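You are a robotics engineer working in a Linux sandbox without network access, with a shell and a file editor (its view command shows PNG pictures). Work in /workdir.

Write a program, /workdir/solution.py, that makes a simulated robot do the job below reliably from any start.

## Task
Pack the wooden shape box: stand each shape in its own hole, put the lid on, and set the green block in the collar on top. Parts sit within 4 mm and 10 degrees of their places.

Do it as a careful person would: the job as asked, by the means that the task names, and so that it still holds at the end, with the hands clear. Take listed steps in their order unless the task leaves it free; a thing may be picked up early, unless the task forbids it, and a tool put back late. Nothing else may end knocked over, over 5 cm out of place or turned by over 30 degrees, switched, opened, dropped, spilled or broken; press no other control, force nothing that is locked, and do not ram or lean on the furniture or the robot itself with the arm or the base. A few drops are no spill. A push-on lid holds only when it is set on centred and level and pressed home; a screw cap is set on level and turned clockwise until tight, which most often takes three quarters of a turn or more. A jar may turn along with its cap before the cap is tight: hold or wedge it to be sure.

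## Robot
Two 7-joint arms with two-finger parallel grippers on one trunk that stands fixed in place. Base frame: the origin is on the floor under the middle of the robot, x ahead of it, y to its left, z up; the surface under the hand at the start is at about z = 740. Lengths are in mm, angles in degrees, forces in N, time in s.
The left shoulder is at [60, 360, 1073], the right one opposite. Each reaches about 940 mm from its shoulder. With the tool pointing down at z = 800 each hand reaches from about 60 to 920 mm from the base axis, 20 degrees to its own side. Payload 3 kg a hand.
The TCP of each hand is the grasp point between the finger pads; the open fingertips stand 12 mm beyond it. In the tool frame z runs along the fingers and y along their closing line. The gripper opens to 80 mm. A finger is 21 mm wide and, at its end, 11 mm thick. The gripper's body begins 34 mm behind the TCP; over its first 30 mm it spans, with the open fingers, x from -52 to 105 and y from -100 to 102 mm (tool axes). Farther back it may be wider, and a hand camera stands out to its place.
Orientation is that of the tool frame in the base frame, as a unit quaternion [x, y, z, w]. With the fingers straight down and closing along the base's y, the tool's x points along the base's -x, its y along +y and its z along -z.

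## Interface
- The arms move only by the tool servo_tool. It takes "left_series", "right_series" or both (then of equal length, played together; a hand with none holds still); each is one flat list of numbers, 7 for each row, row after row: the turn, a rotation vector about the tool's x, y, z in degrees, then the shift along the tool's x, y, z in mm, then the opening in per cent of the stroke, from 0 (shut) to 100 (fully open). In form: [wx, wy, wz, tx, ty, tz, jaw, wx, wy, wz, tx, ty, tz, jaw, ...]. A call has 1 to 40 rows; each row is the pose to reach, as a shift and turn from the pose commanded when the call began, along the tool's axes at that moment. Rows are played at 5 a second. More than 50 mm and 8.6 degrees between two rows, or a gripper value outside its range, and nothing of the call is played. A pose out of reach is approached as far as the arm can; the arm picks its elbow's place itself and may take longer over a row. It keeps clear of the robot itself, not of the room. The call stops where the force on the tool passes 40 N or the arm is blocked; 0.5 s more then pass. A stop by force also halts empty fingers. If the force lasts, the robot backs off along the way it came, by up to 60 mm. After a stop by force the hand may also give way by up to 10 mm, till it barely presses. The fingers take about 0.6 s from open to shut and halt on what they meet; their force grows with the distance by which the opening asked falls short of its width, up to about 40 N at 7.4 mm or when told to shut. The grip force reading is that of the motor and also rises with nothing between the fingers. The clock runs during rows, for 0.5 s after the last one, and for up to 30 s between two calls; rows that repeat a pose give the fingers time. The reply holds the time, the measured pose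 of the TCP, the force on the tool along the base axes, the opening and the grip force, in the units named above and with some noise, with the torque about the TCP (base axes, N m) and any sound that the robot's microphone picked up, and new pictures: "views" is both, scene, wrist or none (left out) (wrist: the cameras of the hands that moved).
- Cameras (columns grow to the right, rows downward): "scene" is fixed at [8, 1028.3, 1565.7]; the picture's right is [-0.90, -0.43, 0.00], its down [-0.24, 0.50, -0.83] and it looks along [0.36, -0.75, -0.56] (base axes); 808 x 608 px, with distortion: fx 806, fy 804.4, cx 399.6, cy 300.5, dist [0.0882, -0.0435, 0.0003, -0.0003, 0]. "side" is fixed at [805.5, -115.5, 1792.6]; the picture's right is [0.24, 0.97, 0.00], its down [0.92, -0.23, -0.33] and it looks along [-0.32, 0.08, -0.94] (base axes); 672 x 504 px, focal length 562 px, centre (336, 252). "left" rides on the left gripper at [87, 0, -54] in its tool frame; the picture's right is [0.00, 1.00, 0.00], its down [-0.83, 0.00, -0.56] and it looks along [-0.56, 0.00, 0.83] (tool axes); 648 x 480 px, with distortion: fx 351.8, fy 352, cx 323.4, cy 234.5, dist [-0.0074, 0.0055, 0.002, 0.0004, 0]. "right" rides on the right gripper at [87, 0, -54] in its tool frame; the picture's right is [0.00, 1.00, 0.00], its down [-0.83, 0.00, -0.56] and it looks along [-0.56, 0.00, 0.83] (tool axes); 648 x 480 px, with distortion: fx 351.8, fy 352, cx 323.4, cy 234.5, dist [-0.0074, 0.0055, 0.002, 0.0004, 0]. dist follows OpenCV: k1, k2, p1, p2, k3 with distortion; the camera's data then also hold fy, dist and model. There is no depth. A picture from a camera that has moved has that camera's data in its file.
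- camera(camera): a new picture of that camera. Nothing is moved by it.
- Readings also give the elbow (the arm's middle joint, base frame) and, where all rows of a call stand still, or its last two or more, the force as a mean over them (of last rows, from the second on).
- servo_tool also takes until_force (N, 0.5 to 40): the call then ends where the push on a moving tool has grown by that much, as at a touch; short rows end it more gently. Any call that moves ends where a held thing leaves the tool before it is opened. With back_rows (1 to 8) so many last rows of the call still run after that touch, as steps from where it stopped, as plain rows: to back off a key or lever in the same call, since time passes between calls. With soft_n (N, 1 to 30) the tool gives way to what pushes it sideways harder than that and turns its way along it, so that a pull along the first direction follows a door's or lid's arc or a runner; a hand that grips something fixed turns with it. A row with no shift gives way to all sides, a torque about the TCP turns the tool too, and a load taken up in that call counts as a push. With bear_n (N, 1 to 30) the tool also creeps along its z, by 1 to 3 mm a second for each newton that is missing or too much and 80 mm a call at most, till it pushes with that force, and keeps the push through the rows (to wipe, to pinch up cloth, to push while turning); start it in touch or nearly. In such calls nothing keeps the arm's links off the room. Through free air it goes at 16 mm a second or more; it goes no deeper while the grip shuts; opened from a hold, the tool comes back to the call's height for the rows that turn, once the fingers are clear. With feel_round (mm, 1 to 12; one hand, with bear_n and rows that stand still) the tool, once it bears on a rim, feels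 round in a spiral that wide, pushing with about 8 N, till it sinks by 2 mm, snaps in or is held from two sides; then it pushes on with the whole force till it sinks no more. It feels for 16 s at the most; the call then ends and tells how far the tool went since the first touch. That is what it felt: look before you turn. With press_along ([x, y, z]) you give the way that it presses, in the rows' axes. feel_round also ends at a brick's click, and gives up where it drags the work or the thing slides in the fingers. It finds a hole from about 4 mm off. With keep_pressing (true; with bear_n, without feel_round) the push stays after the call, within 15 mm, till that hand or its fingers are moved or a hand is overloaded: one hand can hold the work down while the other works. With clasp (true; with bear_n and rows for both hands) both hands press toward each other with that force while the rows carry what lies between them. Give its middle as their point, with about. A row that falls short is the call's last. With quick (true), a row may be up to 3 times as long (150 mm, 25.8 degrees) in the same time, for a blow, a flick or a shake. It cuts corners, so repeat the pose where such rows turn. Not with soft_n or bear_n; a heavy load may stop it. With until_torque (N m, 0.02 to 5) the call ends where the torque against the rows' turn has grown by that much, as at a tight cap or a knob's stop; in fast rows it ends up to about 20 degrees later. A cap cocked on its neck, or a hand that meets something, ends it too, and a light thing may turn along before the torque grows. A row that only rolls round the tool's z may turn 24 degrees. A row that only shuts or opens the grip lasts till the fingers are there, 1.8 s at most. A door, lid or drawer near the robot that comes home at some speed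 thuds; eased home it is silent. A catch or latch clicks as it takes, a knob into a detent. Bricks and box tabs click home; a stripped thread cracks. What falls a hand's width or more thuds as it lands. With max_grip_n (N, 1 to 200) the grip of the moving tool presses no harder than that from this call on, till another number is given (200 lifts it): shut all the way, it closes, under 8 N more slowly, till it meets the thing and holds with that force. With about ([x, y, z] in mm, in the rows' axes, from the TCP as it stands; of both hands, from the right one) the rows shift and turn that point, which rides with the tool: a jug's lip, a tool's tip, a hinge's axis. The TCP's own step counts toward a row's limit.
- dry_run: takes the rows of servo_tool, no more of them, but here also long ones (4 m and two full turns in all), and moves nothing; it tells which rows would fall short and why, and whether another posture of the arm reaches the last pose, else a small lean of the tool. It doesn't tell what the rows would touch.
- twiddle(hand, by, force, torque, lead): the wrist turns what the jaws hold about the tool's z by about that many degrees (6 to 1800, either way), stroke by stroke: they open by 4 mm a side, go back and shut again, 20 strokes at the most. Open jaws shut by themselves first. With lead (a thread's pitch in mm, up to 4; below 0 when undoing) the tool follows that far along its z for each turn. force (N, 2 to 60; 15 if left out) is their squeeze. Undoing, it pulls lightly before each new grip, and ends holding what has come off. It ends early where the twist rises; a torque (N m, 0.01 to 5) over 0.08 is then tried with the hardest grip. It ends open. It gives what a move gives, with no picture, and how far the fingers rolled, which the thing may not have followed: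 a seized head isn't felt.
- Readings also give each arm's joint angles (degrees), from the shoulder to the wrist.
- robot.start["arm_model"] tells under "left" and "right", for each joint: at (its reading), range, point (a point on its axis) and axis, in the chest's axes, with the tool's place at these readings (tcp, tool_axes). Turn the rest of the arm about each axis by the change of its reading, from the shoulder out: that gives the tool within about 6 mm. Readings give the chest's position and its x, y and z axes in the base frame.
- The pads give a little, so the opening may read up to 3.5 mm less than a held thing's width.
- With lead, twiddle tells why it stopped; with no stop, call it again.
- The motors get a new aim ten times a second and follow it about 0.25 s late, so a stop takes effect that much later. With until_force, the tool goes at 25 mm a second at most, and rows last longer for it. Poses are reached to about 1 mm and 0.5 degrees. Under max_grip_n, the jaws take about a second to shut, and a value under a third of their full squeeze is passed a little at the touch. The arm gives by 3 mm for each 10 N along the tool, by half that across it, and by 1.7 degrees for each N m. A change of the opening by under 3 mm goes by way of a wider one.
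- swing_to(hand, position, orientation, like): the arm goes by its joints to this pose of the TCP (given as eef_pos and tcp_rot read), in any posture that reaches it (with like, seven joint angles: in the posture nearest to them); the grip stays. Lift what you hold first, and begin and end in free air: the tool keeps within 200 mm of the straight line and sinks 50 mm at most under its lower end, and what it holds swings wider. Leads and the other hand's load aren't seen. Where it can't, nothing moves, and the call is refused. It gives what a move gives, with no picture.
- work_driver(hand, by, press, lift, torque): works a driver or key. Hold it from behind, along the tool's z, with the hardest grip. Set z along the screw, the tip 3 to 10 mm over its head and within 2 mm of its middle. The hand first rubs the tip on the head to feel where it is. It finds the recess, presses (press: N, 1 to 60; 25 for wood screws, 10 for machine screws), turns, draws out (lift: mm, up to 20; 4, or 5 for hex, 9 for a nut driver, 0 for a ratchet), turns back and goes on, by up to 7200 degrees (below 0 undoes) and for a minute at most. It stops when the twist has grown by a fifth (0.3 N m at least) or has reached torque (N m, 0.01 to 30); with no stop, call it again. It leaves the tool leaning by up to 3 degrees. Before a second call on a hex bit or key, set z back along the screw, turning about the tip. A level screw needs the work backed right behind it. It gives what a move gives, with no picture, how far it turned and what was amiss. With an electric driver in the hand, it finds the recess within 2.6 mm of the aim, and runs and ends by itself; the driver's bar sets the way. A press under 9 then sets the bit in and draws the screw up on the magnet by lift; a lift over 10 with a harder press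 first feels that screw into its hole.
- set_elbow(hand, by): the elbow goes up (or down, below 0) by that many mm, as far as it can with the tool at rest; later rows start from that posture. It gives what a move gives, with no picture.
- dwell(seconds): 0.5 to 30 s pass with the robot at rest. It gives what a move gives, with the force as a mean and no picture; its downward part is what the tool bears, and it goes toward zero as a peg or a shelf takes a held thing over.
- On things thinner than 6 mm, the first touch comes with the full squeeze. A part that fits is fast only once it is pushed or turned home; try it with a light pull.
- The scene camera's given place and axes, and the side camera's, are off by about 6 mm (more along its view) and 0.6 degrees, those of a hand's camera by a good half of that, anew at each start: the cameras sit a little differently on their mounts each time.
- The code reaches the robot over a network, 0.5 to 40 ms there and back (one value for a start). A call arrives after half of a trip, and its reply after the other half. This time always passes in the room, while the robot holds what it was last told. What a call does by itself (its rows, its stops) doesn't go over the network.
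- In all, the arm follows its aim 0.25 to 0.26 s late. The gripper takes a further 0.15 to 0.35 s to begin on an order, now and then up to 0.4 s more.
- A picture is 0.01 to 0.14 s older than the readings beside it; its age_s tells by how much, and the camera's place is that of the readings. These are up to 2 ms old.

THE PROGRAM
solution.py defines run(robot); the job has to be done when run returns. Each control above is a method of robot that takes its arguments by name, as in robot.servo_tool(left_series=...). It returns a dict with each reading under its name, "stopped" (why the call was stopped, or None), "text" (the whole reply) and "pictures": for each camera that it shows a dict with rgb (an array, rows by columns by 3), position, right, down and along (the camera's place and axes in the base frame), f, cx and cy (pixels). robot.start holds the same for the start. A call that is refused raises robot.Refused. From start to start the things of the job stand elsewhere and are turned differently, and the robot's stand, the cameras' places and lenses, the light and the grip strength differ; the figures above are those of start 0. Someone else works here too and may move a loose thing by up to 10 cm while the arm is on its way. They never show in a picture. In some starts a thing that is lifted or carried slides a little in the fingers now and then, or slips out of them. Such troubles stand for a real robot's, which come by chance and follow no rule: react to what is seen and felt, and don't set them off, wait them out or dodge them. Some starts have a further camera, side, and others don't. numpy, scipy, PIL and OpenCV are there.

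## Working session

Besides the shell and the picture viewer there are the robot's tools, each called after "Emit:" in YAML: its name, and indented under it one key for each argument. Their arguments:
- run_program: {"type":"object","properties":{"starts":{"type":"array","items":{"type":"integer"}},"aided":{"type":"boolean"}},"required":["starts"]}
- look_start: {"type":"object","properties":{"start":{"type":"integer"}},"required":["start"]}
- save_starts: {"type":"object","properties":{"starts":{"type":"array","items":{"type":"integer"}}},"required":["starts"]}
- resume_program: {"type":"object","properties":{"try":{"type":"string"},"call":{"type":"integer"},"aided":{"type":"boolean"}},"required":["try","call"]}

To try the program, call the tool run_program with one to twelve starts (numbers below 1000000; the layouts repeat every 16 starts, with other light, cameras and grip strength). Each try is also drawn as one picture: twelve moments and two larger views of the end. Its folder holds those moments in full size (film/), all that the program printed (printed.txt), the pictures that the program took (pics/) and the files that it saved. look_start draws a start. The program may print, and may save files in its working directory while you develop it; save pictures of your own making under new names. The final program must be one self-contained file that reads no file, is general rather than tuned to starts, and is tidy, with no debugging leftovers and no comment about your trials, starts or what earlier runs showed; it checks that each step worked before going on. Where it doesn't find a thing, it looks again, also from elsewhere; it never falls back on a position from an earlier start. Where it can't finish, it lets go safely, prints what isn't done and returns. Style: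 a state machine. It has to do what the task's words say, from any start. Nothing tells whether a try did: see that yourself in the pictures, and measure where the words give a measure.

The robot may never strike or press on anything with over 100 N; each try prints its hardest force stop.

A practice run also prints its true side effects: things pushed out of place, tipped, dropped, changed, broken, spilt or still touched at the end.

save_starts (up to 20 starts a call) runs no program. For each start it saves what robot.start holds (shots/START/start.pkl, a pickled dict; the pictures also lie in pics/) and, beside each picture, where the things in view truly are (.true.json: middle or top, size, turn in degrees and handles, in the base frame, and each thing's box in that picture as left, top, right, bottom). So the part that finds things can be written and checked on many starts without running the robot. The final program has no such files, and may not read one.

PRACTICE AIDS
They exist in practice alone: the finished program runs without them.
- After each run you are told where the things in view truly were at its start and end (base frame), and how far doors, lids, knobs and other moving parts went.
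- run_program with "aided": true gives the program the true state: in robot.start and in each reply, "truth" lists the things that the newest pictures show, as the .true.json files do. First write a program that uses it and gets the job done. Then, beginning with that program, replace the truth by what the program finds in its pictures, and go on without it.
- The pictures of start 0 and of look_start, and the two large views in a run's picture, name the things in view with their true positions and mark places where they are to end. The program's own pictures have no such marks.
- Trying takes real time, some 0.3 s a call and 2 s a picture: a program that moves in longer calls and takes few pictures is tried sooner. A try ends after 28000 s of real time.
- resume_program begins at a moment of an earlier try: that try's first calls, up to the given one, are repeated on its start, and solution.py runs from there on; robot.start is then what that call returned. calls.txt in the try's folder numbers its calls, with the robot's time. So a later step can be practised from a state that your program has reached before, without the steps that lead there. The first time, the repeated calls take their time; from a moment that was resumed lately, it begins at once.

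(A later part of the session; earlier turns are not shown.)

```bash
cd /workdir && cat src/c_seeing.py && cat tr.sh t33.py offl.py pic.py
```

```text
# ---------------------------------------------------------------------------- seeing

# hue, its tolerance, least and most saturation, least and most brightness (the table's is 1)
COLOURS = {
    "red": (3, 8, 0.55, 1.1, 0.2, 9), "orange": (19, 6, 0.7, 1.1, 0.3, 9), "yellow": (42, 8, 0.75, 1.1, 0.4, 9),
    "pink": (346, 10, 0.35, 0.8, 0.4, 9), "purple": (266, 20, 0.3, 1.1, 0.15, 9),
    "blue": (217, 16, 0.4, 1.1, 0.2, 9), "green": (153, 20, 0.35, 1.1, 0.12, 9),
    "lime": (64, 10, 0.6, 1.1, 0.6, 9), "wood": (32, 10, 0.3, 0.7, 1.1, 9),
    "white": (0, 999, -1, 0.3, 1.15, 9), "black": (0, 999, -1, 0.45, -1, 0.48),
    "table": (0, 999, -1, 0.2, 0.5, 1.5), "glare": (0, 999, -1, 0.45, 1.25, 9),
}


def ramp(values, width):
    return np.clip(values / width + 0.5, 0, 1)


class Eye:
    """A hand camera: where it sits on the tool and how it renders the table's grey."""

    def __init__(self, tool, picture):
        self.given = inverse(tool) @ self.given_pose(picture)
        self.mount = self.given
        self.grey = np.full(3, 85, np.float32)

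    @staticmethod
    def given_pose(picture):
        axes = np.column_stack([picture["right"], picture["down"], picture["along"]])
        return frame(Rotation.from_matrix(axes).as_matrix(), picture["position"])

    def balance(self, views):
        self.grey, _ = table_colour(np.vstack([view.samples() for view in views]), self.grey)
        for view in views:
            view.prepare()


def table_colour(pixels, guess):
    """The most common colour near a guess, and the share of the pixels that have it."""
    mix = np.array([[1, 0, 0.1], [-1, -1, 0.1], [0, 1, 0.1]])
    shades, middle = np.log(pixels + 1) @ mix, np.log(guess + 1) @ mix
    for width in (0.28, 0.2, 0.14, 0.1):
        near = np.linalg.norm(shades - middle, axis=1) < width
        if not near.any():
            return guess, 0.0
        middle = np.median(shades[near], axis=0)
    return np.median(pixels[near], axis=0).astype(np.float32), near.mean()


class View:
    """A picture of a hand camera, with the tool's pose and opening when it was taken.

    What is worked out from a picture is large, so only the latest few results are kept.
    """

    def __init__(self, eye, picture, place, opening):
        self.eye = eye
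        self.raw = np.array(picture["rgb"], np.uint8)
        self.size = np.array(self.raw.shape[1::-1])
        self.focal = np.array([picture["f"], picture.get("fy", picture["f"])], float)
        self.centre = np.array([picture["cx"], picture["cy"]], float)
        self.distortion = np.array(picture.get("dist", np.zeros(5)), float)
        self.tool = frame((Eye.given_pose(picture) @ inverse(eye.given))[:3, :3], place)
        self.opening = opening
        self.prepare()

    def samples(self):
        return cv2.blur(self.raw, (3, 3))[:2 * self.size[1] // 3:5, ::5].reshape(-1, 3).astype(np.float32)

    def prepare(self):
        """Work out what depends on the eye's calibration: the fingers' cover and the table's colour."""
        self.clear = np.pad(np.ones(self.size[::-1] - 12, bool), 6)
        for points in fingers(self.opening):
            self.cover(points[points[:, 2] > -30])
        grey, share = table_colour(self.samples(), self.eye.grey)
        self.grey = grey if share > 0.25 else self.eye.grey
        for kept in (View.hsv, View.likeness, View.gradient, View.slopes):
            kept.cache_clear()

    def cover(self, points):
        """Leave out of account what lies behind a convex body that rides with the tool."""
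        covered = np.zeros(self.clear.shape, np.uint8)
        cv2.fillConvexPoly(covered, cv2.convexHull(self.project(apply(self.tool, points)).astype(np.int32)), 1)
        self.clear &= cv2.dilate(covered, np.ones((11, 11), np.uint8)) == 0

    @property
    def camera(self):
        return self.tool @ self.eye.mount

    def pixels(self, local):
        """Pixels of points given in the camera's frame."""
        depth = np.maximum(local[..., 2], 1.0)
        x, y = np.clip(local[..., 0] / depth, -1.5, 1.5), np.clip(local[..., 1] / depth, -1.5, 1.5)
        k1, k2, p1, p2, k3 = self.distortion.tolist()
        r2 = x * x + y * y
        gain = 1 + r2 * (k1 + r2 * (k2 + r2 * k3)) + 2 * (p1 * y + p2 * x)
        (fx, fy), (cx, cy) = self.focal.tolist(), self.centre.tolist()
        return np.stack([(x * gain + p2 * r2) * fx + cx, (y * gain + p1 * r2) * fy + cy], axis=-1)

    def project(self, points):
        return self.pixels(apply(inverse(self.camera), points))

    def ray(self, pixel):
        return unit(self.camera[:3, :3] @ np.append((pixel - self.centre) / self.focal, 1.0))

    def on_level(self, pixel, height):
        """The point at this height that a pixel shows."""
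        eye, ray = self.camera[:3, 3], self.ray(pixel)
        return eye + ray * (height - eye[2]) / min(ray[2], -1e-3)

    def index(self, pixels):
        """The numbers of the nearest pixels, counted row after row."""
        columns, rows = (np.clip(pixels[..., k] + 0.5, 0, int(self.size[k]) - 1).astype(int) for k in (0, 1))
        return rows * self.size[0] + columns

    def read(self, image, pixels):
        return np.take(image.reshape(-1, *image.shape[2:]), self.index(pixels), axis=0)

    def shows(self, points, others=()):
        """Which points are in the picture, hidden neither by the fingers nor by other things."""
        seen = self.read(self.clear, self.project(points))
        for other in others:
            if seen.any():
                seen &= ~other.hides(points, self.camera[:3, 3], 0.5)
        return seen

    @lru_cache(5)
    def light(self):
        """The picture in proportion to the light, slightly smoothed."""
        return cv2.GaussianBlur(self.raw.astype(np.float32) ** 2, (0, 0), 0.6)

    @lru_cache(5)
    def hsv(self):
        balanced = cv2.GaussianBlur(np.sqrt(self.light()), (0, 0), 0.8) / self.grey + 0.02
        return cv2.split(cv2.cvtColor(balanced, cv2.COLOR_RGB2HSV))

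    @lru_cache(12)
    def likeness(self, colour):
        """How much each pixel has this colour, from 0 to 1."""
        hue, saturation, value = self.hsv()
        middle, tolerance, pale, strong, dark, light = COLOURS[colour]
        return (ramp(tolerance - 180 + np.abs(np.abs(hue - middle) - 180), 6)
                * ramp(np.minimum(saturation - pale, strong - saturation), 0.16)
                * ramp(np.minimum(value / max(dark, 1e-3) - 1, 1 - value / light), 0.5))

    @lru_cache(5)
    def gradient(self):
        """Per pixel and colour channel, the relative change to the right and the one downward."""
        levels = np.log(np.sqrt(self.light()) / self.grey + 0.3)
        return [cv2.Sobel(levels, -1, *way, scale=1 / 8) for way in ((1, 0), (0, 1))]

    @lru_cache(6)
    def slopes(self, thing, blur):
        """Per pixel, how well an edge of this thing fits: two channels by tone, two by direction alone."""
        gx, gy = self.gradient()
        if isinstance(thing, Block):
            tx, ty = (cv2.Sobel(self.likeness(thing.colour), -1, *way, scale=0.6 / 8) for way in ((1, 0), (0, 1)))
            xx, xy, yy = ((a * b) @ np.ones(3, np.float32) for a, b in ((gx, gx), (gx, gy), (gy, gy)))
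            toned, directed = 0.5 / np.sqrt(tx * tx + ty * ty + 0.003), 0.5 / (xx + yy + 0.003)
            maps = [tx * toned, ty * toned, (xx - yy) * directed, 2 * xy * directed]
        else:
            tx, ty = gx[..., 0], gy[..., 0]
            toned = 1 / np.sqrt(tx * tx + ty * ty + 0.002)
            maps = [tx * toned, ty * toned, 0 * tx, 0 * tx]
        gain = self.clear * np.float32(np.hypot(1, blur / 1.8))
        return cv2.merge([cv2.GaussianBlur(each * self.clear, (0, 0), blur) * gain for each in maps])

    def contour(self, thing, pose):
        """The thing's contour in its own frame, and its directions in the camera's."""
        relative = inverse(self.camera) @ pose
        points, directions = thing.contour(inverse(relative)[:3, 3])
        return points, directions @ relative[:3, :3].T

    def blobs(self, colour, most):
        """Pixels at the middles of block-sized patches of a colour, the clearest first."""
        tone = cv2.resize(self.likeness(colour) * self.clear, None, fx=0.25, fy=0.25, interpolation=cv2.INTER_AREA)
        size = 2.2 * self.focal[0] / max(self.camera[2, 3] - TABLE - 20, 80)
        response = cv2.GaussianBlur(tone, (0, 0), size) - cv2.GaussianBlur(tone, (0, 0), 2.5 * size)
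        rows, columns = np.nonzero((response == cv2.dilate(response, np.ones((9, 9)))) & (response > 0.1))
        order = np.argsort(-response[rows, columns])[:most]
        return np.column_stack([columns, rows])[order] * 4 + 1.5


def rate(thing, views, poses, shifts, step, others=(), most=70):
    """How well the views show the thing, for every pose (rows) with every level shift (columns)."""
    totals, counts = np.zeros((2, len(poses), len(shifts)))
    for view in views:
        back = inverse(view.camera)
        moves = (shifts @ back[:3, :2].T).astype(np.float32)[:, None]
        blur = max(1, round(0.5 * step * view.focal[0] / max(view.camera[2, 3] - poses[0][2, 3], 60)))
        for pose, total, count in zip(poses, totals, counts):
            own, directions = view.contour(thing, pose)
            keep = np.unique(np.linspace(0, len(own) - 1, most).astype(int))
            if others:
                keep = keep[view.shows(apply(pose, own[keep]), others)]
            local = apply(back @ pose, own[keep]).astype(np.float32) + moves
            (x, y, z), (dx, dy, dz) = np.moveaxis(local, -1, 0), directions[keep].astype(np.float32).T
            nx, ny = y * dz - z * dy, z * dx - x * dz
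            length = np.sqrt(nx * nx + ny * ny + 1e-9)
            nx, ny = nx / length, ny / length
            index = view.index(view.pixels(local))
            found = np.take(view.slopes(thing, blur).reshape(-1, 4), index, axis=0)
            total += (found[..., 2] * (nx * nx - ny * ny) + found[..., 3] * 2 * nx * ny
                      - found[..., 0] * nx - found[..., 1] * ny).sum(axis=1)
            count += np.take(view.clear, index).sum(axis=1)
    return totals / (counts + 0.3 * most)


def scan(thing, views, poses, shifts, step, others=(), most=70):
    """Each pose with its best level shift and the score for that, the best first."""
    results = [(scores.max(), frame(place=(*shifts[scores.argmax()], 0)) @ pose)
               for pose, scores in zip(poses, rate(thing, views, poses, shifts, step, others, most))]
    return sorted(results, key=lambda result: -result[0])


@dataclass
class Edges:
    """Where a view shows the edges that belong to points of a thing."""
    view: View
    points: np.ndarray
    pixels: np.ndarray
    normals: np.ndarray
    crisp: np.ndarray       # whether each is a sharp edge that runs the right way
    expected: int           # points of the contour that are in sight
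    whole: int              # points of the contour

    def gaps(self, pose):
        return ((self.pixels - self.view.project(apply(pose, self.points))) * self.normals).sum(axis=1)


def find_edges(view, thing, pose, reach, others=()):
    """Look for the thing's edges up to so many pixels across its expected contour."""
    own, directions = view.contour(thing, pose)
    seen = view.shows(apply(pose, own), others)
    if isinstance(thing, Board):
        seen &= ~thing.hides(apply(pose, own), view.camera[:3, 3], -0.8, pose)
    if not seen.any():
        return Edges(view, np.zeros((0, 3)), np.zeros((0, 2)), np.zeros((0, 2)), np.zeros(0, bool), 0, len(own))
    local = apply(inverse(view.camera) @ pose, own[seen])
    pixels, normals = view.pixels(local), unit(np.cross(local, directions[seen])[:, :2])
    steps = np.arange(-reach - 3, reach + 3.1, 0.5)
    lines = (pixels[:, None] + normals[:, None] * steps[:, None]).astype(np.float32)
    profile = cv2.remap(view.light(), lines, None, cv2.INTER_CUBIC, borderMode=cv2.BORDER_REPLICATE)
    profile /= view.grey.mean() ** 2
    slope = gaussian_filter1d(profile, 1.2, axis=1, order=1)
    level = np.sqrt(np.abs(gaussian_filter1d(profile.max(axis=2), 2.5, axis=1)) + 0.02)
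    if isinstance(thing, Board):
        strength, trust = -slope[..., 0], 1.0
    else:
        tone = cv2.remap(view.likeness(thing.colour), lines, None, cv2.INTER_LINEAR)
        strength = np.linalg.norm(slope, axis=2)
        trust = 0.15 + np.maximum(np.roll(tone, 5, axis=1) - np.roll(tone, -5, axis=1), 0)
    before, after = np.roll(strength, 1, axis=1), np.roll(strength, -1, axis=1)
    peaks = (strength > before) & (strength >= after) & (strength > 0.025 * level) & (np.abs(steps) <= reach)
    merit = peaks * np.abs(strength / level) ** 0.7 * trust / (1 + (steps / reach) ** 2)
    rows = np.flatnonzero(merit.max(axis=1) > 0)
    index = (rows, merit[rows].argmax(axis=1))
    offset = steps[index[1]] + 0.25 * (before - after)[index] / (before - 2 * strength + after)[index]
    pixels, normals = pixels[rows] + normals[rows] * offset[:, None], normals[rows]
    flank = np.minimum(np.roll(strength, 6, axis=1), np.roll(strength, -6, axis=1))[index]
    gradient = np.stack([view.read(way, pixels) for way in view.gradient()], axis=-1)
    across = np.einsum("nck,nk->nc", gradient, normals)
    crisp = (flank < 0.45 * strength[index]) & ((across ** 2).sum(axis=1) > 0.85 * (gradient ** 2).sum(axis=(1, 2)))
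    return Edges(view, own[seen][rows], pixels, normals, crisp, len(local), len(own))


def adjust(edges, pose, expected, spread, noise, axes=np.eye(3), eye=None):
    """The pose that best explains the edges; with an eye, its mount is corrected as well.

    The spread tells how far the pose may be from the expected one, along and about the axes.
    """
    both = np.kron(np.eye(2), axes)
    size = 12 if eye else 6
    belief = np.diag(1 / np.append(spread, [4, 4, 4, 0.6, 0.6, 0.6])[:size] ** 2)
    belief[:6, :6] = both @ belief[:6, :6] @ both.T
    for _ in range(8 if eye else 4):
        off = np.append(expected[:3, 3] - pose[:3, 3], rotation_vector(expected[:3, :3] @ pose[:3, :3].T))
        if eye:
            back = inverse(eye.mount) @ eye.given
            off = np.concatenate([off, back[:3, 3], rotation_vector(back[:3, :3])])
        matrix, pull = belief.copy(), belief @ off
        for part in edges:
            camera, points, gaps = part.view.camera, apply(pose, part.points), part.gaps(pose)
            local = apply(inverse(camera), points)
            inward = -(part.normals * local[:, :2]).sum(axis=1) / local[:, 2]
            by_camera = np.column_stack([part.normals, inward]) * part.view.focal[0] / local[:, 2:]
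            by_base = by_camera @ camera[:3, :3].T
            rows = np.hstack([by_base, np.radians(np.cross(points - pose[:3, 3], by_base)),
                              -by_camera, -np.radians(np.cross(local, by_camera))])[:, :size]
            weighted = rows.T * np.where(part.crisp, 1, 0.2) / (1 + (gaps / noise) ** 2) / max(noise, 0.7) ** 2
            matrix += weighted @ rows
            pull += weighted @ gaps
        step = np.linalg.solve(matrix, pull)
        pose = nudged(pose, step[:6])
        if eye:
            eye.mount = eye.mount @ nudged(np.eye(4), step[6:])
    return pose


@dataclass
class Match:
    """A pose with the share of the visible contour that supports it."""
    pose: np.ndarray
    support: float
    points: int
    in_sight: float


# How far a pose may be off, along and about three axes.
RESTING = (15, 15, 0.03, 0.01, 0.01, 15)
STANDING = (15, 15, 1.0, 0.3, 0.3, 15)
HOLDER = (4, 4, 0.6, 0.15, 0.15, 0.6)
FREE = (15, 15, 15, 15, 15, 15)


def fit(thing, views, pose, spread, others=(), reaches=(6, 4, 2.5, 2), axes=np.eye(3), expected=None):
    """Refine a pose on the edges that the views show."""
    expected = pose if expected is None else expected
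    for reach in reaches:
        edges = [find_edges(view, thing, pose, reach, others) for view in views]
        pose = adjust(edges, pose, expected, spread, max(0.5, reach / 4), axes)
    points = sum(part.expected for part in edges)
    close = sum((part.crisp & (np.abs(part.gaps(pose)) < 1.3)).sum() for part in edges)
    in_sight = max((part.expected / max(part.whole, 1) for part in edges), default=0.0)
    return Match(pose, close / max(points, 1), points, in_sight)


def filling(block, views, pose, others=()):
    """How much more of the block's colour there is inside its silhouette than just outside.

    Glare counts too, as long as some of the colour itself shows.
    """
    inside, outside, glare = [], [], []
    for view in views:
        own, directions = view.contour(block, pose)
        seen = view.shows(apply(pose, own), others)
        local = apply(inverse(view.camera) @ pose, own[seen])
        outward = unit(np.cross(local, directions[seen]))
        within = np.vstack([view.pixels(local - depth * outward) for depth in (2, 6, 10, 14)])
        beyond = np.vstack([view.pixels(local + depth * outward) for depth in (3, 6)])
        inside.append(view.read(view.likeness(block.colour), within))
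        outside.append(view.read(view.likeness(block.colour), beyond))
        glare.append(view.read(view.likeness("glare"), within) * (1 - inside[-1]))
    if not sum(map(len, inside)):
        return 0.0
    inside, outside, glare = (np.concatenate(shares).mean() for shares in (inside, outside, glare))
    return inside - outside + (0 if block.colour == "white" else min(glare, 2 * inside))


#!/bin/bash
# tr.sh RUN 'from pattern' [lines]: compact trace from the first match on
awk -v p="$2" '$0~p{f=1} f' runs/$1/trace.txt | sed -E 's/ [0-9]+MB//; s/views=wrist/v/; s/; the commanded pose.*//; s/stopped in row ([0-9]+) \((left|right) hand\):/stop\1/; s/the force on the tool changed by as much as was asked/touch/; s/\.0\b//g; s/, /,/g' | if [ -z "$4" ]; then grep -vE '^  #|  holder True|  hold (0\.[6-9]|1)'; else cat; fi | head -${3:-40} | cut -c1-150
from offl import *
sh=K.make_things()
for b in sh[0]+[sh[3]]:
    print(b.name,sorted({round(K.settled(b,K.frame(K.turn('y',90)@K.turn('z',a),(0,0,20)),0)[2,3],1).item() for a in range(0,360,3)}))
job,V=setup('runs/017_start114'); calib(job,V); ks=sorted(V); b=job.shapes[2]
first=[k for k in ks if k>=73][:3]; print(first)
for g in (first,[160,162,164]):
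    vs=[V[k] for k in g]; s,p=K.find_tumbled(b,vs,job.floor,[job.box]); print(s,six(p))
for k in (158,168):
    m=K.track(b,[V[k]],p,9); print(k,K.quality(b,[V[k]],m),six(m.pose))
Image.fromarray(np.hstack([crop(V[k],b,p,60,3) for k in (160,162,164,168)])).save('v/a.png')
import pickle,json,re,sys,time,numpy as np,cv2
from PIL import Image
import core as K, pic
from logs import draw,crop
np.set_printoptions(precision=2,suppress=True,linewidth=200)
def six(p): return None if p is None else np.r_[p[:3,3],K.heading(p[:,0]),K.tilt(p)]
class R:
    def __init__(s,start): s.start=start
def setup(run):
    n=run.split('start')[-1]
    import os
    if os.path.exists(run+'/rec.pkl'): st=pickle.load(open(run+'/rec.pkl','rb'))[0][2]
    else: st=pickle.load(open(f'shots/{n}/start.pkl','rb'))
    job=K.Job(R(st)); fs=pic.files(run); V={}
    for l in open(run+'/trace.txt'):
        m=re.match(r'\s*#(\d+) (.) \S+ (\[.*?\]) w (\S+)',l)
        if m and int(m.group(1)) in fs:
            f=fs[int(m.group(1))]; p=json.load(open(f[:-4]+'.json')); p['rgb']=np.array(Image.open(f))[...,:3]
            arm=job.arms['left' if m.group(2)=='l' else 'right']
            V[int(m.group(1))]=v=K.View(arm.eye,p,eval(m.group(3)),float(m.group(4))); v.arm=arm
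    L=list(V.values())
    for a in job.arms.values(): a.eye.balance([v for v in L[:6] if v.arm is a])
    job.overview=L[:14]
    return job,V
def calib(job,V):
    job.find_box(job.overview[:6]); job.find_leaflet(job.overview[:6]); hs=[]
    for vs in (job.overview[6:10],job.overview[10:14]):
        m=K.calibrate(vs[0].eye,vs,job.box); job.place(job.box,m.pose); hs.append(m.pose[2,3])
    job.planner.floor=np.mean(hs)
    for v in V.values(): v.prepare()
"""pic.py RUN call [call...]: montage of the wrist pictures of these calls -> v/a.png"""
import sys,re,glob,numpy as np
from PIL import Image
def files(run):
    fs=sorted(f for f in glob.glob(run+'/pics/*.png') if not f.split('/')[-1].startswith('000'))
    calls=[int(re.match(r'\s*#(\d+)',l).group(1)) for l in open(run+'/trace.txt') if 'views=wrist' in l]
    return dict(zip(calls,fs))
if __name__=='__main__':
    m=files(sys.argv[1]); ims=[np.array(Image.open(m[int(c)]))[...,:3] for c in sys.argv[2:]]
    n=min(len(ims),2 if len(ims)<=4 else 3)
    while len(ims)%n: ims.append(0*ims[0])
    Image.fromarray(np.vstack([np.hstack(ims[i:i+n]) for i in range(0,len(ims),n)])).save('v/a.png')
```

```bash
cd /workdir && ./tr.sh 019_start125 'drop clover' 60 all; sed -n 318,350p src/g_job.py
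```

```text
SABOTAGE drop clover 6 11
  #86 l 223.5 [697.9,122,865.6] w 34.6 F [-0.7,-0.3,-0.1] 
  #87 l 225 [697.5,121.5,865.1] w 42.7 F [-1.1,-0.6,0] 
  #88 l 226.7 [697.5,121.5,865.1] w 0 F [0.1,0.6,-0.2] 
RECOVER clover 59s
  #89 l 228.2 [697,122,914.7] w 0 F [-0.3,0.6,0.2] 
CHOOSE clover 59s
SEARCH clover 59s
  #91 l 231.3 [687.6,156.8,917.3] w 79.9 F [-0.6,-0.4,0.5] v 
  #93 l 236.1 [662.6,105.9,919.2] w 79.9 F [-0.3,-0.4,-0.6] v 
  #95 l 239.9 [689.7,127.2,921.1] w 79.9 F [0.3,-0.2,-0.3] v 
  holder True [644.77,225.19,740.02,-90,0.12]
  seated clover False q 0.08 sup 0.12 n 130 [-0.6,0.7,-1.6,-4.4,0.5]
  tumbled 0.31 [705.26,65.39,757.04,1.33,90.03]
  located False None truth (95,[699,54,761],-178,90)
  #97 l 270.6 [689.1,190.8,1030] w 79.9 F [0.2,0.3,-0.5] v 
  #99 l 276 [639,79.6,1031.3] w 79.9 F [1.1,-0.2,0.5] v 
  #101 l 280 [675,133,1039.8] w 79.9 F [0.1,-0.2,-0.5] v 
  holder True [644.49,225.31,739.73,-90,0.08]
  seated clover False q 0.17 sup 0.27 n 124 [0.8,-0.9,-0.4,-8.9,0.4]
  tumbled 0 None
  located False None truth (101,[699,54,761],-178,90)
  #103 l 293.6 [378.6,478.7,1029.4] w 79.9 F [0.3,-0.4,0] 
  #105 r 297.8 [697.1,-157.6,886.5] w 79.7 F [0.7,0.4,0] v 
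  #107 r 302.5 [712.4,-208.9,887.9] w 79.7 F [0.2,-0.1,0] v 
  #109 r 306.3 [708.5,-181.4,891.3] w 79.7 F [0.3,0.4,-0.3] v 
  holder False [644.49,225.31,739.73,-90,0.08]
  seated clover False q 0.00 sup 0.00 n 0 [0,-1.5,-0,-8.9,0]
  tumbled 0.45 [624.68,-350.9,761.55,138.21,0.12]
  located False None truth (109,[699,54,761],-178,90)
  #111 r 321.7 [584.7,103.5,891.5] w 79.7 F [-0.8,-0.5,1] v 
  #113 r 326.5 [614.2,63,892.9] w 79.7 F [0.3,0.1,-0.4] v 
  #115 r 330.2 [578.7,67.3,896.1] w 79.7 F [0.2,0.8,0.5] v 
  holder True [644.75,225.16,739.92,-90.01,0.06]
  seated clover False q 0.05 sup 0.08 n 25 [-0.3,-2.1,-0.4,9,0.4]
  tumbled 0.37 [686.92,56.31,755.2,-176.86,89.78]
  located False None truth (115,[699,54,761],-178,90)
  #117 r 350.4 [456.9,-219.3,1024.1] w 79.7 F [0.3,0.4,0.8] v 
  #119 r 352.9 [651.6,-201,1042.9] w 79.7 F [0,0.7,0.9] v 
  #121 r 355.5 [670.4,0.7,1039.9] w 79.7 F [-0.6,0,-1.2] v 
  #123 r 360.4 [380.4,-479,1029.3] w 79.7 F [-0.6,-0.9,0.1] 
  #125 l 362.5 [497.8,439.6,1051.4] w 79.9 F [-0.5,0.1,-0.3] v 
  #127 l 365.5 [654.2,231.9,1039.9] w 79.9 F [0,0,0.5] v 
  #129 l 368.2 [456,151.6,1025.5] w 79.9 F [-0.4,-0.2,0.9] v 
  holder True [644.31,225.16,739.83,-90.01,0.12]
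  seated clover False q 0.13 sup 0.21 n 107 [0.1,0.4,-0.7,8,0.5]
  tumbled 0 None
  located False None truth (129,[699,54,761],-178,90)
  #131 l 382.7 [699.2,95.2,893.1] w 79.9 F [-1.2,0.8,0.1] v 
  #133 l 387.5 [669.6,47.2,890.6] w 79.9 F [0,0.6,-0.6] v 
  #135 l 391.2 [670.5,79.6,893.9] w 79.9 F [-0.4,-0.7,0.4] v 
  holder True [644.8,224.95,740.12,-89.99,0.15]
  seated clover False q 0.15 sup 0.23 n 111 [-1.1,-2,-2.3,4.1,1.1]
  tumbled 0.37 [705.53,62.97,760.83,148.08,78.66]
  located False None truth (135,[699,54,761],-178,90)
  #137 l 424.9 [605.4,131.9,892.5] w 79.9 F [0,0,0] v 
  #139 l 429.7 [577.5,83.1,891.7] w 79.9 F [0.4,-0.5,-0.5] v 
  #141 l 433.5 [632,88.6,896.2] w 79.9 F [-1.1,0,1.8] v 
  holder True [644.95,225.01,740.1,-90.04,0.12]
  seated clover False q 0.14 sup 0.16 n 86 [-1.6,-0.8,1.5,0.2,0.2]
        self.thing = min(self.stage(), key=self.tries.get)
        self.tries[self.thing] += 3
        self.last_seen.pop(self.thing, None)
        self.planner.failures.clear()
        self.lose(self.thing)
        return self.search

    def lid_on_box(self):
        return self.lid.pose is not None and (self.lid.pose[2, 3] > self.floor + 6 or tilt(self.lid.pose) > 4)

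    def next_move(self, part):
        """A plan for a part. One whose turn has not come, or a lid askew on the box, goes to the table."""
        if part is self.lid and self.lid_on_box():
            return self.planner.relay(part, self.seat(part))
        if part not in self.stage():
            return self.planner.shift(part)
        return self.planner.plan(part, self.seat(part))

    def easiest_move(self, parts):
        for part in parts:
            plan = part in self.blocks and self.planner.direct(part, self.seat(part))
            if plan and plan.cost < 14:
                return plan
        return min(filter(None, map(self.next_move, parts)), key=lambda plan: plan.cost, default=None)

    def clearing_move(self, parts):
        """A plan that takes the green block or the lid out of the way of one of these parts."""
        for other, part in itertools.product((self.block, self.lid), parts):
            loose = other is not part and other not in self.packed and other.pose is not None
            if (loose and self.tries[other] < MOST_TRIES / 2
                    and self.planner.is_in_the_way(other, part, self.seat(part))):
                return self.next_move(other)
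        return None
```

```bash
cd /workdir && cat src/b_things.py; cat src/z_dev.py
```

```text
# ---------------------------------------------------------------------------- the things

class Thing:
    """A rigid thing made of prisms. Its pose is None while it is not known."""
    bevel = 0.0
    flip = None

    def __init__(self, name, prisms, colour, symmetry=1, grips=(), seat=None, berth=0.0):
        self.name, self.prisms, self.colour = name, prisms, colour
        self.symmetry = symmetry    # turns about z that leave it the same
        self.grips = grips          # directions along which the fingers hold it well
        self.seat = seat            # its pose when packed, in the frame of what holds it
        self.berth = berth          # extra room to be kept from it
        self.pose = None
        self.corners = np.vstack([at_height(p.outline, z) for p in prisms for z in (p.low, p.high)])
        self.radius = np.linalg.norm(self.corners, axis=1).max()
        self.thinnest = np.ptp(prisms[-1].outline @ polygon(72, 1).T, axis=0).min()
        self.hull = np.vstack([self.corners] + [along_outline(at_height(p.outline, p.low), 12)[0] for p in prisms])

    def twins(self, pose):
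        """All poses that look the same as this one."""
        return [pose @ frame(turn("z", 360 * k / self.symmetry)) for k in range(self.symmetry)]

    def resting(self, axes, spot, floor):
        """The pose with these axes that rests on a floor at a spot."""
        return frame(axes, (spot[0], spot[1], floor + self.bevel - (self.corners @ axes[2]).min()))

    def levelled(self, pose, floor):
        """The pose nearest to this one that stands upright on a floor."""
        return self.resting(turn("z", heading(pose[:, 0])), pose[:, 3], floor)

    def upright(self, step):
        return [turn("z", yaw) for yaw in np.arange(0, 360 / self.symmetry, step)]

    def distance(self, points):
        own = apply(inverse(self.pose), points)
        return np.min([prism.distance(own) for prism in self.prisms], axis=0)

    def hides(self, points, eye, margin, pose=None):
        back = inverse(self.pose if pose is None else pose)
        return np.any([prism.hides(apply(back, points), apply(back, eye), margin)
                       for prism in self.prisms], axis=0)


class Board(Thing):
    """A large thing that is known by its light faces, whose edges run counter-clockwise round them."""

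    def __init__(self, name, prisms, colour, faces, probes=None, **more):
        super().__init__(name, prisms, colour, **more)
        self.probes = probes        # points that surely have its colour
        self.contents = []          # blocks that stand in their seats in it
        lines = [along_outline(corners, spacing) for corners, spacing in faces]
        self.points, self.directions = map(np.vstack, zip(*lines))

    def contour(self, eye):
        free = np.ones(len(self.points), bool)
        for block in self.contents:
            free &= ~block.hides(self.points, eye, 2.5, block.seat)
        return self.points[free], self.directions[free]


class Box(Board):
    """The open box. Where its wall shows as a narrow strip, the wall's foot would be taken for the top's edge."""

    def contour(self, eye):
        points, directions = super().contour(eye)
        wall, sights = BOX_TOP - BOX_LEDGE, eye - points
        strip = wall * (np.cross(directions, UP) * sights).sum(axis=1) / (sights[:, 2] + wall)
        distinct = (strip < 0.3) | (strip > 8) | (np.abs(points[:, :2]).max(axis=1) < 90)
        return points[distinct], directions[distinct]


class Block(Thing):
    """A small coloured prism that is known by its silhouette."""

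    def __init__(self, name, outline, colour, symmetry, grips, seat):
        # The silhouette is smaller than the block by its bevel, and by the sheen on round black sides.
        self.bevel, sheen = (0.0, 0.3) if colour == "black" else (0.6, 0.0)
        half = BLOCK_HEIGHT / 2 - self.bevel
        super().__init__(name, [Prism(outline, -half, half)], colour, symmetry, grips, seat)
        edges = []
        sides = np.cross(at_height(unit(np.roll(outline, -1, axis=0) - outline), 0), UP)
        for end in (1, -1):
            points, directions = along_outline(at_height(outline, end * half), 3.0)
            edges += [(p, d, np.cross(d, UP), end * UP) for p, d in zip(points, directions)]
        for corner, before, after in zip(outline, np.roll(sides, 1, axis=0), sides):
            if np.cross(before, after)[2] > 0:
                edges += [((*corner, z) - sheen * unit(before + after), UP, before, after)
                          for z in np.linspace(-17, 17, 12)]
        self.points, self.directions, self.face_a, self.face_b = map(np.array, zip(*edges))
        self.flip = self.find_flip()

    def find_flip(self):
        """The half turn that leaves the block the same upside down; None if it has a right way up."""
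        for axis in "xy":
            if np.abs(self.prisms[0].flat_distance(self.corners @ turn(axis, 180))).max() < 1:
                return frame(turn(axis, 180))
        return None

    def contour(self, eye):
        """Points of the silhouette seen from the eye, with their directions counter-clockwise."""
        rays = self.points - eye
        rim = ((self.face_a * rays).sum(axis=1) < 0) != ((self.face_b * rays).sum(axis=1) < 0)
        points, directions, rays = self.points[rim], self.directions[rim], unit(rays[rim])
        outward = unit(np.cross(rays, directions))
        sense = np.sign((outward * (self.face_a + self.face_b)[rim]).sum(axis=1))[:, None]
        free = ~self.prisms[0].hides(points + 1.2 * sense * outward + 60 * rays, eye, 0.0)
        return points[free], (sense * directions)[free]


BLOCK_HEIGHT = 40.0
BOX_LEDGE, BOX_TOP, HOLE_PITCH = 30.0, 48.0, 64.0
LID_TOP, COLLAR_TOP = 50.0, 65.0
LEAFLET_STANDING = turn("x", 90)
COLLAR_FACES = [(at_height(polygon(8, 26.0, 22.5), COLLAR_TOP), 3.0),
                (at_height(polygon(8, 19.3, 22.5)[::-1], COLLAR_TOP), 3.0)]
COLLAR = Board("collar", [Prism(polygon(8, 26.0, 22.5), 0, COLLAR_TOP)], "wood", COLLAR_FACES, symmetry=8)

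# name: outline, outline of its hole, colour, symmetry, grips, and the hole's column, row and turn
SHAPES = {
    "star": (star(20.8, 11.2), star(23.9, 12.75), "white", 5, (18, 54, 90, 126, 162), (-1, 1, 0)),
    "parallelogram": (rectangle(31.2, 22.35, 9.7), rectangle(34.5, 25.3, 11), "pink", 2, (90, -23.5), (0, 1, 0)),
    "clover": (clover(11.5, 9.62), clover(11.5, 10.7), "black", 4, (45, 135), (1, 1, 0)),
    "rectangle": (rectangle(23.3, 37.1), rectangle(26.3, 40.3), "yellow", 2, (0, 90), (-1, 0, 0)),
    "diamond": (polygon(4, 1) * (19.55, 23.95), polygon(4, 1) * (21.5, 26.3), "purple", 2, (39.2, -39.2), (1, 0, 0)),
    "square": (rectangle(27.6, 27.6), rectangle(30.7, 30.7), "red", 4, (0, 90), (-1, -1, 20)),
    "oval": (polygon(40, 1) * (22.35, 15.3), polygon(40, 1) * (23.55, 16.6), "orange", 2, (90,), (0, -1, 0)),
    "hexagon": (polygon(6, 18.75), polygon(6, 20.5), "blue", 6, (30, 90, 150), (1, -1, 0)),
}


def make_things():
    """The shapes, the box, the lid, the green block and what stands in the way."""
    shapes, holes = [], []
    for name, (outline, hole, colour, symmetry, grips, (column, row, angle)) in SHAPES.items():
        seat = frame(turn("z", angle), (column * HOLE_PITCH, row * HOLE_PITCH, BOX_LEDGE + BLOCK_HEIGHT / 2))
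        shapes.append(Block(name, outline, colour, symmetry, grips, seat))
        holes.append((apply(seat, at_height(hole[::-1], BOX_TOP - seat[2, 3])), 4.0))
    box = Box("box", [Prism(rectangle(206, 206), 0, BOX_LEDGE), Prism(rectangle(190, 190), 0, BOX_TOP)],
              "wood", holes + [(at_height(rectangle(190, 190), BOX_TOP), 6.0)], at_height(polygon(4, 22), BOX_TOP))
    lid = Board("lid", [Prism(rectangle(206, 206), 0, LID_TOP), *COLLAR.prisms], "wood",
                [(at_height(rectangle(205, 205), LID_TOP), 6.0), *COLLAR_FACES], at_height(polygon(8, 70), LID_TOP),
                symmetry=4, grips=(0, 90, 45, 135), seat=frame(place=(0, 0, BOX_LEDGE)))
    block = Block("green block", polygon(8, 17.65, 22.5), "green", 8, (0, 45, 90, 135),
                  frame(place=(0, 0, LID_TOP + BLOCK_HEIGHT / 2)))
    page = np.array([[0, 0, -210], [0, 0, 210], [142, 265, 210], [142, 265, -210]], float)
    leaflet = Board("leaflet", [Prism([[0, 0], [200, 0], [142, 265]], -210, 210)], "white",
                    [(page, 8.0)], np.linspace((3, 6, -200), (3, 6, 200), 17), berth=9.0)
    ball = Thing("ball in its dish", [Prism(polygon(24, 48), 0, 28), Prism(polygon(24, 36), 0, 71)], "lime",
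                 berth=6.0)
    return shapes, box, lid, block, leaflet, ball


# The gripper in its tool frame: convex pieces, each given by sections (z, x from, x to, y from, y to).
FINGER = [[(12, -9, 9, 0, 11), (6, -10.5, 10.5, 0, 15), (-8, -10.5, 10.5, 0, 19)],
          [(-8, -10.5, 10.5, 4, 19), (-22, -10.5, 10.5, 10, 26), (-36, -10.5, 10.5, 10, 26)]]
HAND = [[(-34, -14, 14, -102, 102), (-70, -21, 21, -102, 102), (-116, -31, 31, -102, 102)],
        [(-40, -53, -14, -16, 16), (-88, -53, -14, -16, 16)],
        [(-46, 91, 93, -17, 17), (-59, 74, 102, -17, 17), (-73, 55, 111, -17, 17), (-100, 20, 80, -17, 17)],
        [(-105, -46, 46, -46, 46), (-260, -55, 55, -55, 55)]]


def skin(piece, spacing):
    """Points on the surface of a convex piece."""
    sections = np.array(piece, float)[::-1]
    points = []
    for z in np.union1d(sections[:, 0], np.arange(sections[0, 0], sections[-1, 0], spacing)):
        x0, x1, y0, y1 = (np.interp(z, sections[:, 0], sections[:, k]) for k in range(1, 5))
        xs, ys = (np.linspace(a, b, int((b - a) / spacing) + 2) for a, b in ((x0, x1), (y0, y1)))
        rim = grid(xs, ys) if z == sections[-1, 0] else np.vstack([grid(xs, (y0, y1)), grid((x0, x1), ys)])
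        points.append(at_height(rim, z))
    return np.vstack(points)


FINGER_SKINS = [skin(piece, 6.0) for piece in FINGER]
HAND_SKIN = np.vstack([skin(piece, 18.0) for piece in HAND])


def fingers(opening):
    """Point clouds of the pieces of both fingers."""
    return [(points + (0, opening / 2, 0)) * (1, side, 1) for points in FINGER_SKINS for side in (1, -1)]




# ---- development recorder
import pickle as _pickle, time as _time, traceback as _tb, os as _os
_run = run
_T = open(_os.environ.get('TRACE', 'trace.txt'), 'w')
def note(*a):
    print(*[np.round(x, 2).tolist() if isinstance(x, (np.ndarray, float, np.floating)) else x for x in a], file=_T, flush=True)
def _slim(r): return {**r, 'pictures': {c: {a: b for a, b in p.items() if a != 'rgb'} for c, p in r.get('pictures', {}).items()}}
class _Rec:
    def __init__(s, robot):
        s.robot, s.start, s.Refused, s.log = robot, robot.start, robot.Refused, [('start', {}, _slim(robot.start))]
    def __getattr__(s, name):
        def call(**kw):
            try: r = getattr(s.robot, name)(**kw)
            except s.Refused as e:
                s.log.append((name, kw, str(e))); note('  REFUSED', name, str(e)[:200]); raise
            s.log.append((name, kw, _slim(r)))
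            for x in r.get('truth') or []: _TRUTH[x['name']] = (len(s.log) - 1, x.get('centre'), x.get('yaw'), x.get('tilt'))
            if name == 'servo_tool':
                h = 'left' if 'left_series' in kw else 'right'
                note('  #%d' % (len(s.log) - 1), h[0], r['clock'], np.array(r[h + '_eef_pos']), 'w', r[h + '_grip_width'], 'F', np.array(r[h + '_contact_force']),
                     *[f'{k}={v}' for k, v in kw.items() if 'series' not in k and v != 'none'], (r['stopped'] or '')[:110])
            elif name == 'dry_run' and 'fall short' in r['text']: note('  dry', r['text'][:300])
            return r
        return call
def _six(p): return np.r_[p[:3, 3], heading(p[:, 0]), tilt(p)]
def _wrap(owner, name, show):
    f = owner[name] if isinstance(owner, dict) else getattr(owner, name)
    def g(*a, **k):
        r = f(*a, **k); show(r, *a, **k); return r
    g.__name__ = name
    owner.__setitem__(name, g) if isinstance(owner, dict) else setattr(owner, name, g)
def _state(name):
    f = getattr(Job, name)
    def g(s):
        note(name.upper(), s.thing.name if s.thing else '', '%.0fs' % (_time.process_time()), '%dMB' % (__import__('resource').getrusage(0).ru_maxrss // 1024))
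        try: r = f(s)
        except Trouble as e: note('TROUBLE', str(e)[:200]); raise
        if name in ('choose', 'look') and s.plan and r.__name__ in ('look', 'grasp'):
            p = s.plan; a = p.grasp.arm
            note('  plan', p.thing.name, a.side, 'packs' if p.packs else 'TABLE', p.cost, 'pick', a.coordinates(p.grasp.tool).round(), 'put', a.coordinates(p.goal @ inverse(p.thing.pose) @ p.grasp.tool).round(), 'w', p.grasp.width, p.grasp.opening)
        if name == 'map':
            for t in s.planner.things: note('  map', t.name, None if t.pose is None else _six(t.pose).round())
        return r
    g.__name__ = name; setattr(Job, name, g)
for _n in 'survey calibrate map choose doubt look grasp carry seek_box put_aside insert set_down release recover search inspect confirm finish'.split(): _state(_n)
_Q = []
_wrap(globals(), 'quality', lambda r, t, v, m, *a, **k: _Q.append((t.name, r, m)))
def _lastq(): n, r, m = _Q[-1]; return 'q %.2f sup %.2f n %d' % (r, m.support, m.points), _six(m.pose)
_wrap(globals(), 'calibrate', lambda r, e, v, b: note('  cal', r.support, _six(r.pose), (inverse(e.given) @ e.mount)[:3, 3]))
_wrap(globals(), 'find_hold', lambda r, t, v, h, *a: note('  hold', r[0], 'moved', np.r_[(r[1] - h)[:3, 3], rotation_vector(r[1][:3, :3] @ h[:3, :3].T)].round(1)))
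_wrap(globals(), 'find_tumbled', lambda r, t, v, *a: note('  tumbled', r[0], None if r[1] is None else _six(r[1])))
_wrap(Job, 'follow_thing', lambda r, s, v: note('  thing', r, *_lastq()))
_wrap(Job, 'follow_holder', lambda r, s, h, v: note('  holder', r, _six(h.pose)))
_wrap(Job, 'is_seated', lambda r, s, p, v: note('  seated', p.name, r, _lastq()[0], _six(inverse(s.seat(p)) @ _Q[-1][2].pose).round(1)))
_wrap(globals(), 'find_slanting', lambda r, *a: note('  slanting', r.support, r.in_sight, _six(r.pose)))
_wrap(Job, 'locate', lambda r, s, t, v: note('  located', r, None if t.pose is None else _six(t.pose).round(), 'truth', _TRUTH.get({'lid': 'shape box lid', 'green block': 'top block'}.get(t.name, t.name + ' shape'))))
_TRUTH = {}
def _sabotage(robot):
    rng = np.random.default_rng(int(abs(sum(robot.start['pictures']['scene']['position']) * 1000)) + SEED)
    done = set(); carry, look = Job.carry, Job.look
    def shift(): 
        a = rng.uniform(0, 6.28); return np.array([np.cos(a), np.sin(a), 0, 0, 0, 0]) * rng.uniform(30, 100) + (0, 0, 0, 0, 0, rng.uniform(-25, 25))
    def bad_carry(s):
        t = s.thing
        if s.plan.packs and ('box', t) not in done and rng.random() < P_BOX:
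            h = s.lid if s.lid in s.packed else s.box; d = shift(); note('SABOTAGE box', d); s.place_holder(h, nudged(h.pose, d))
        done.add(('box', t))
        if s.plan.packs and t not in done and rng.random() < P_DROP.get(t.name, P_DROP['any']):
            done.add(t); arm = s.arm
            _, goal = s.planner.placing(arm, t, s.hold, arm.width, t.twins(s.seat(t)))
            if goal is not None:
                poses = arm.path(s.planner.route(arm, raised(goal, 58) @ inverse(s.hold), t, s.hold), 34)
                k = int(rng.uniform(0.3, 0.95) * len(poses)) + 1
                note('SABOTAGE drop', t.name, k, len(poses))
                arm.follow(poses[:k]); arm.grip(arm.width + 8); arm.grip(0)
                raise Trouble('dropped')
        done.add(t)
        return carry(s)
    def bad_look(s):
        t = s.thing
        if ('look', t) not in done and rng.random() < P_MOVE:
            d = shift(); old = t.pose; s.place(t, nudged(old, d)); plan = s.next_move(t)
            if plan: s.plan = plan; note('SABOTAGE moved', t.name, d)
            else: s.place(t, old)
        done.add(('look', t))
        r = look(s)
        if r.__name__ == 'grasp' and t.name in LATE and ('late', t) not in done:
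            done.add(('late', t)); old, before = t.pose, s.plan
            for _ in range(20):
                d = shift(); s.place(t, nudged(old, d))
                if min(o.distance(apply(t.pose, t.hull)).min() for o in s.around(t)) < 8: continue
                plan = s.next_move(t)
                if plan and plan.grasp.arm is s.arm:
                    s.plan = plan; note('SABOTAGE late move', t.name, d); s.travel(raised(plan.grasp.tool, 100)); return r
            s.place(t, old); s.plan = before
        return r
    bad_carry.__name__, bad_look.__name__ = 'carry', 'look'
    Job.carry, Job.look = bad_carry, bad_look
SEED, P_BOX, P_MOVE, P_DROP, LATE = 2, 0.08, 0.0, {'any': 0.4, 'clover': 1.0, 'oval': 0.8, 'lid': 0.6, 'green block': 0.7}, ()
def run(robot):
    rec = _Rec(robot)
    if 'truth' in robot.start: _sabotage(robot)
    try: _run(rec)
    except Exception: note(_tb.format_exc()); raise
    finally:
        if getattr(type(robot), 'replayed', None) is not True:
            with open('rec.pkl', 'wb') as f: _pickle.dump(rec.log, f)
```

```bash
cd /workdir && export OMP_NUM_THREADS=1 && python3 pic.py runs/019_start125 91 93 95 131 133 135
```

```text
(no output)
```

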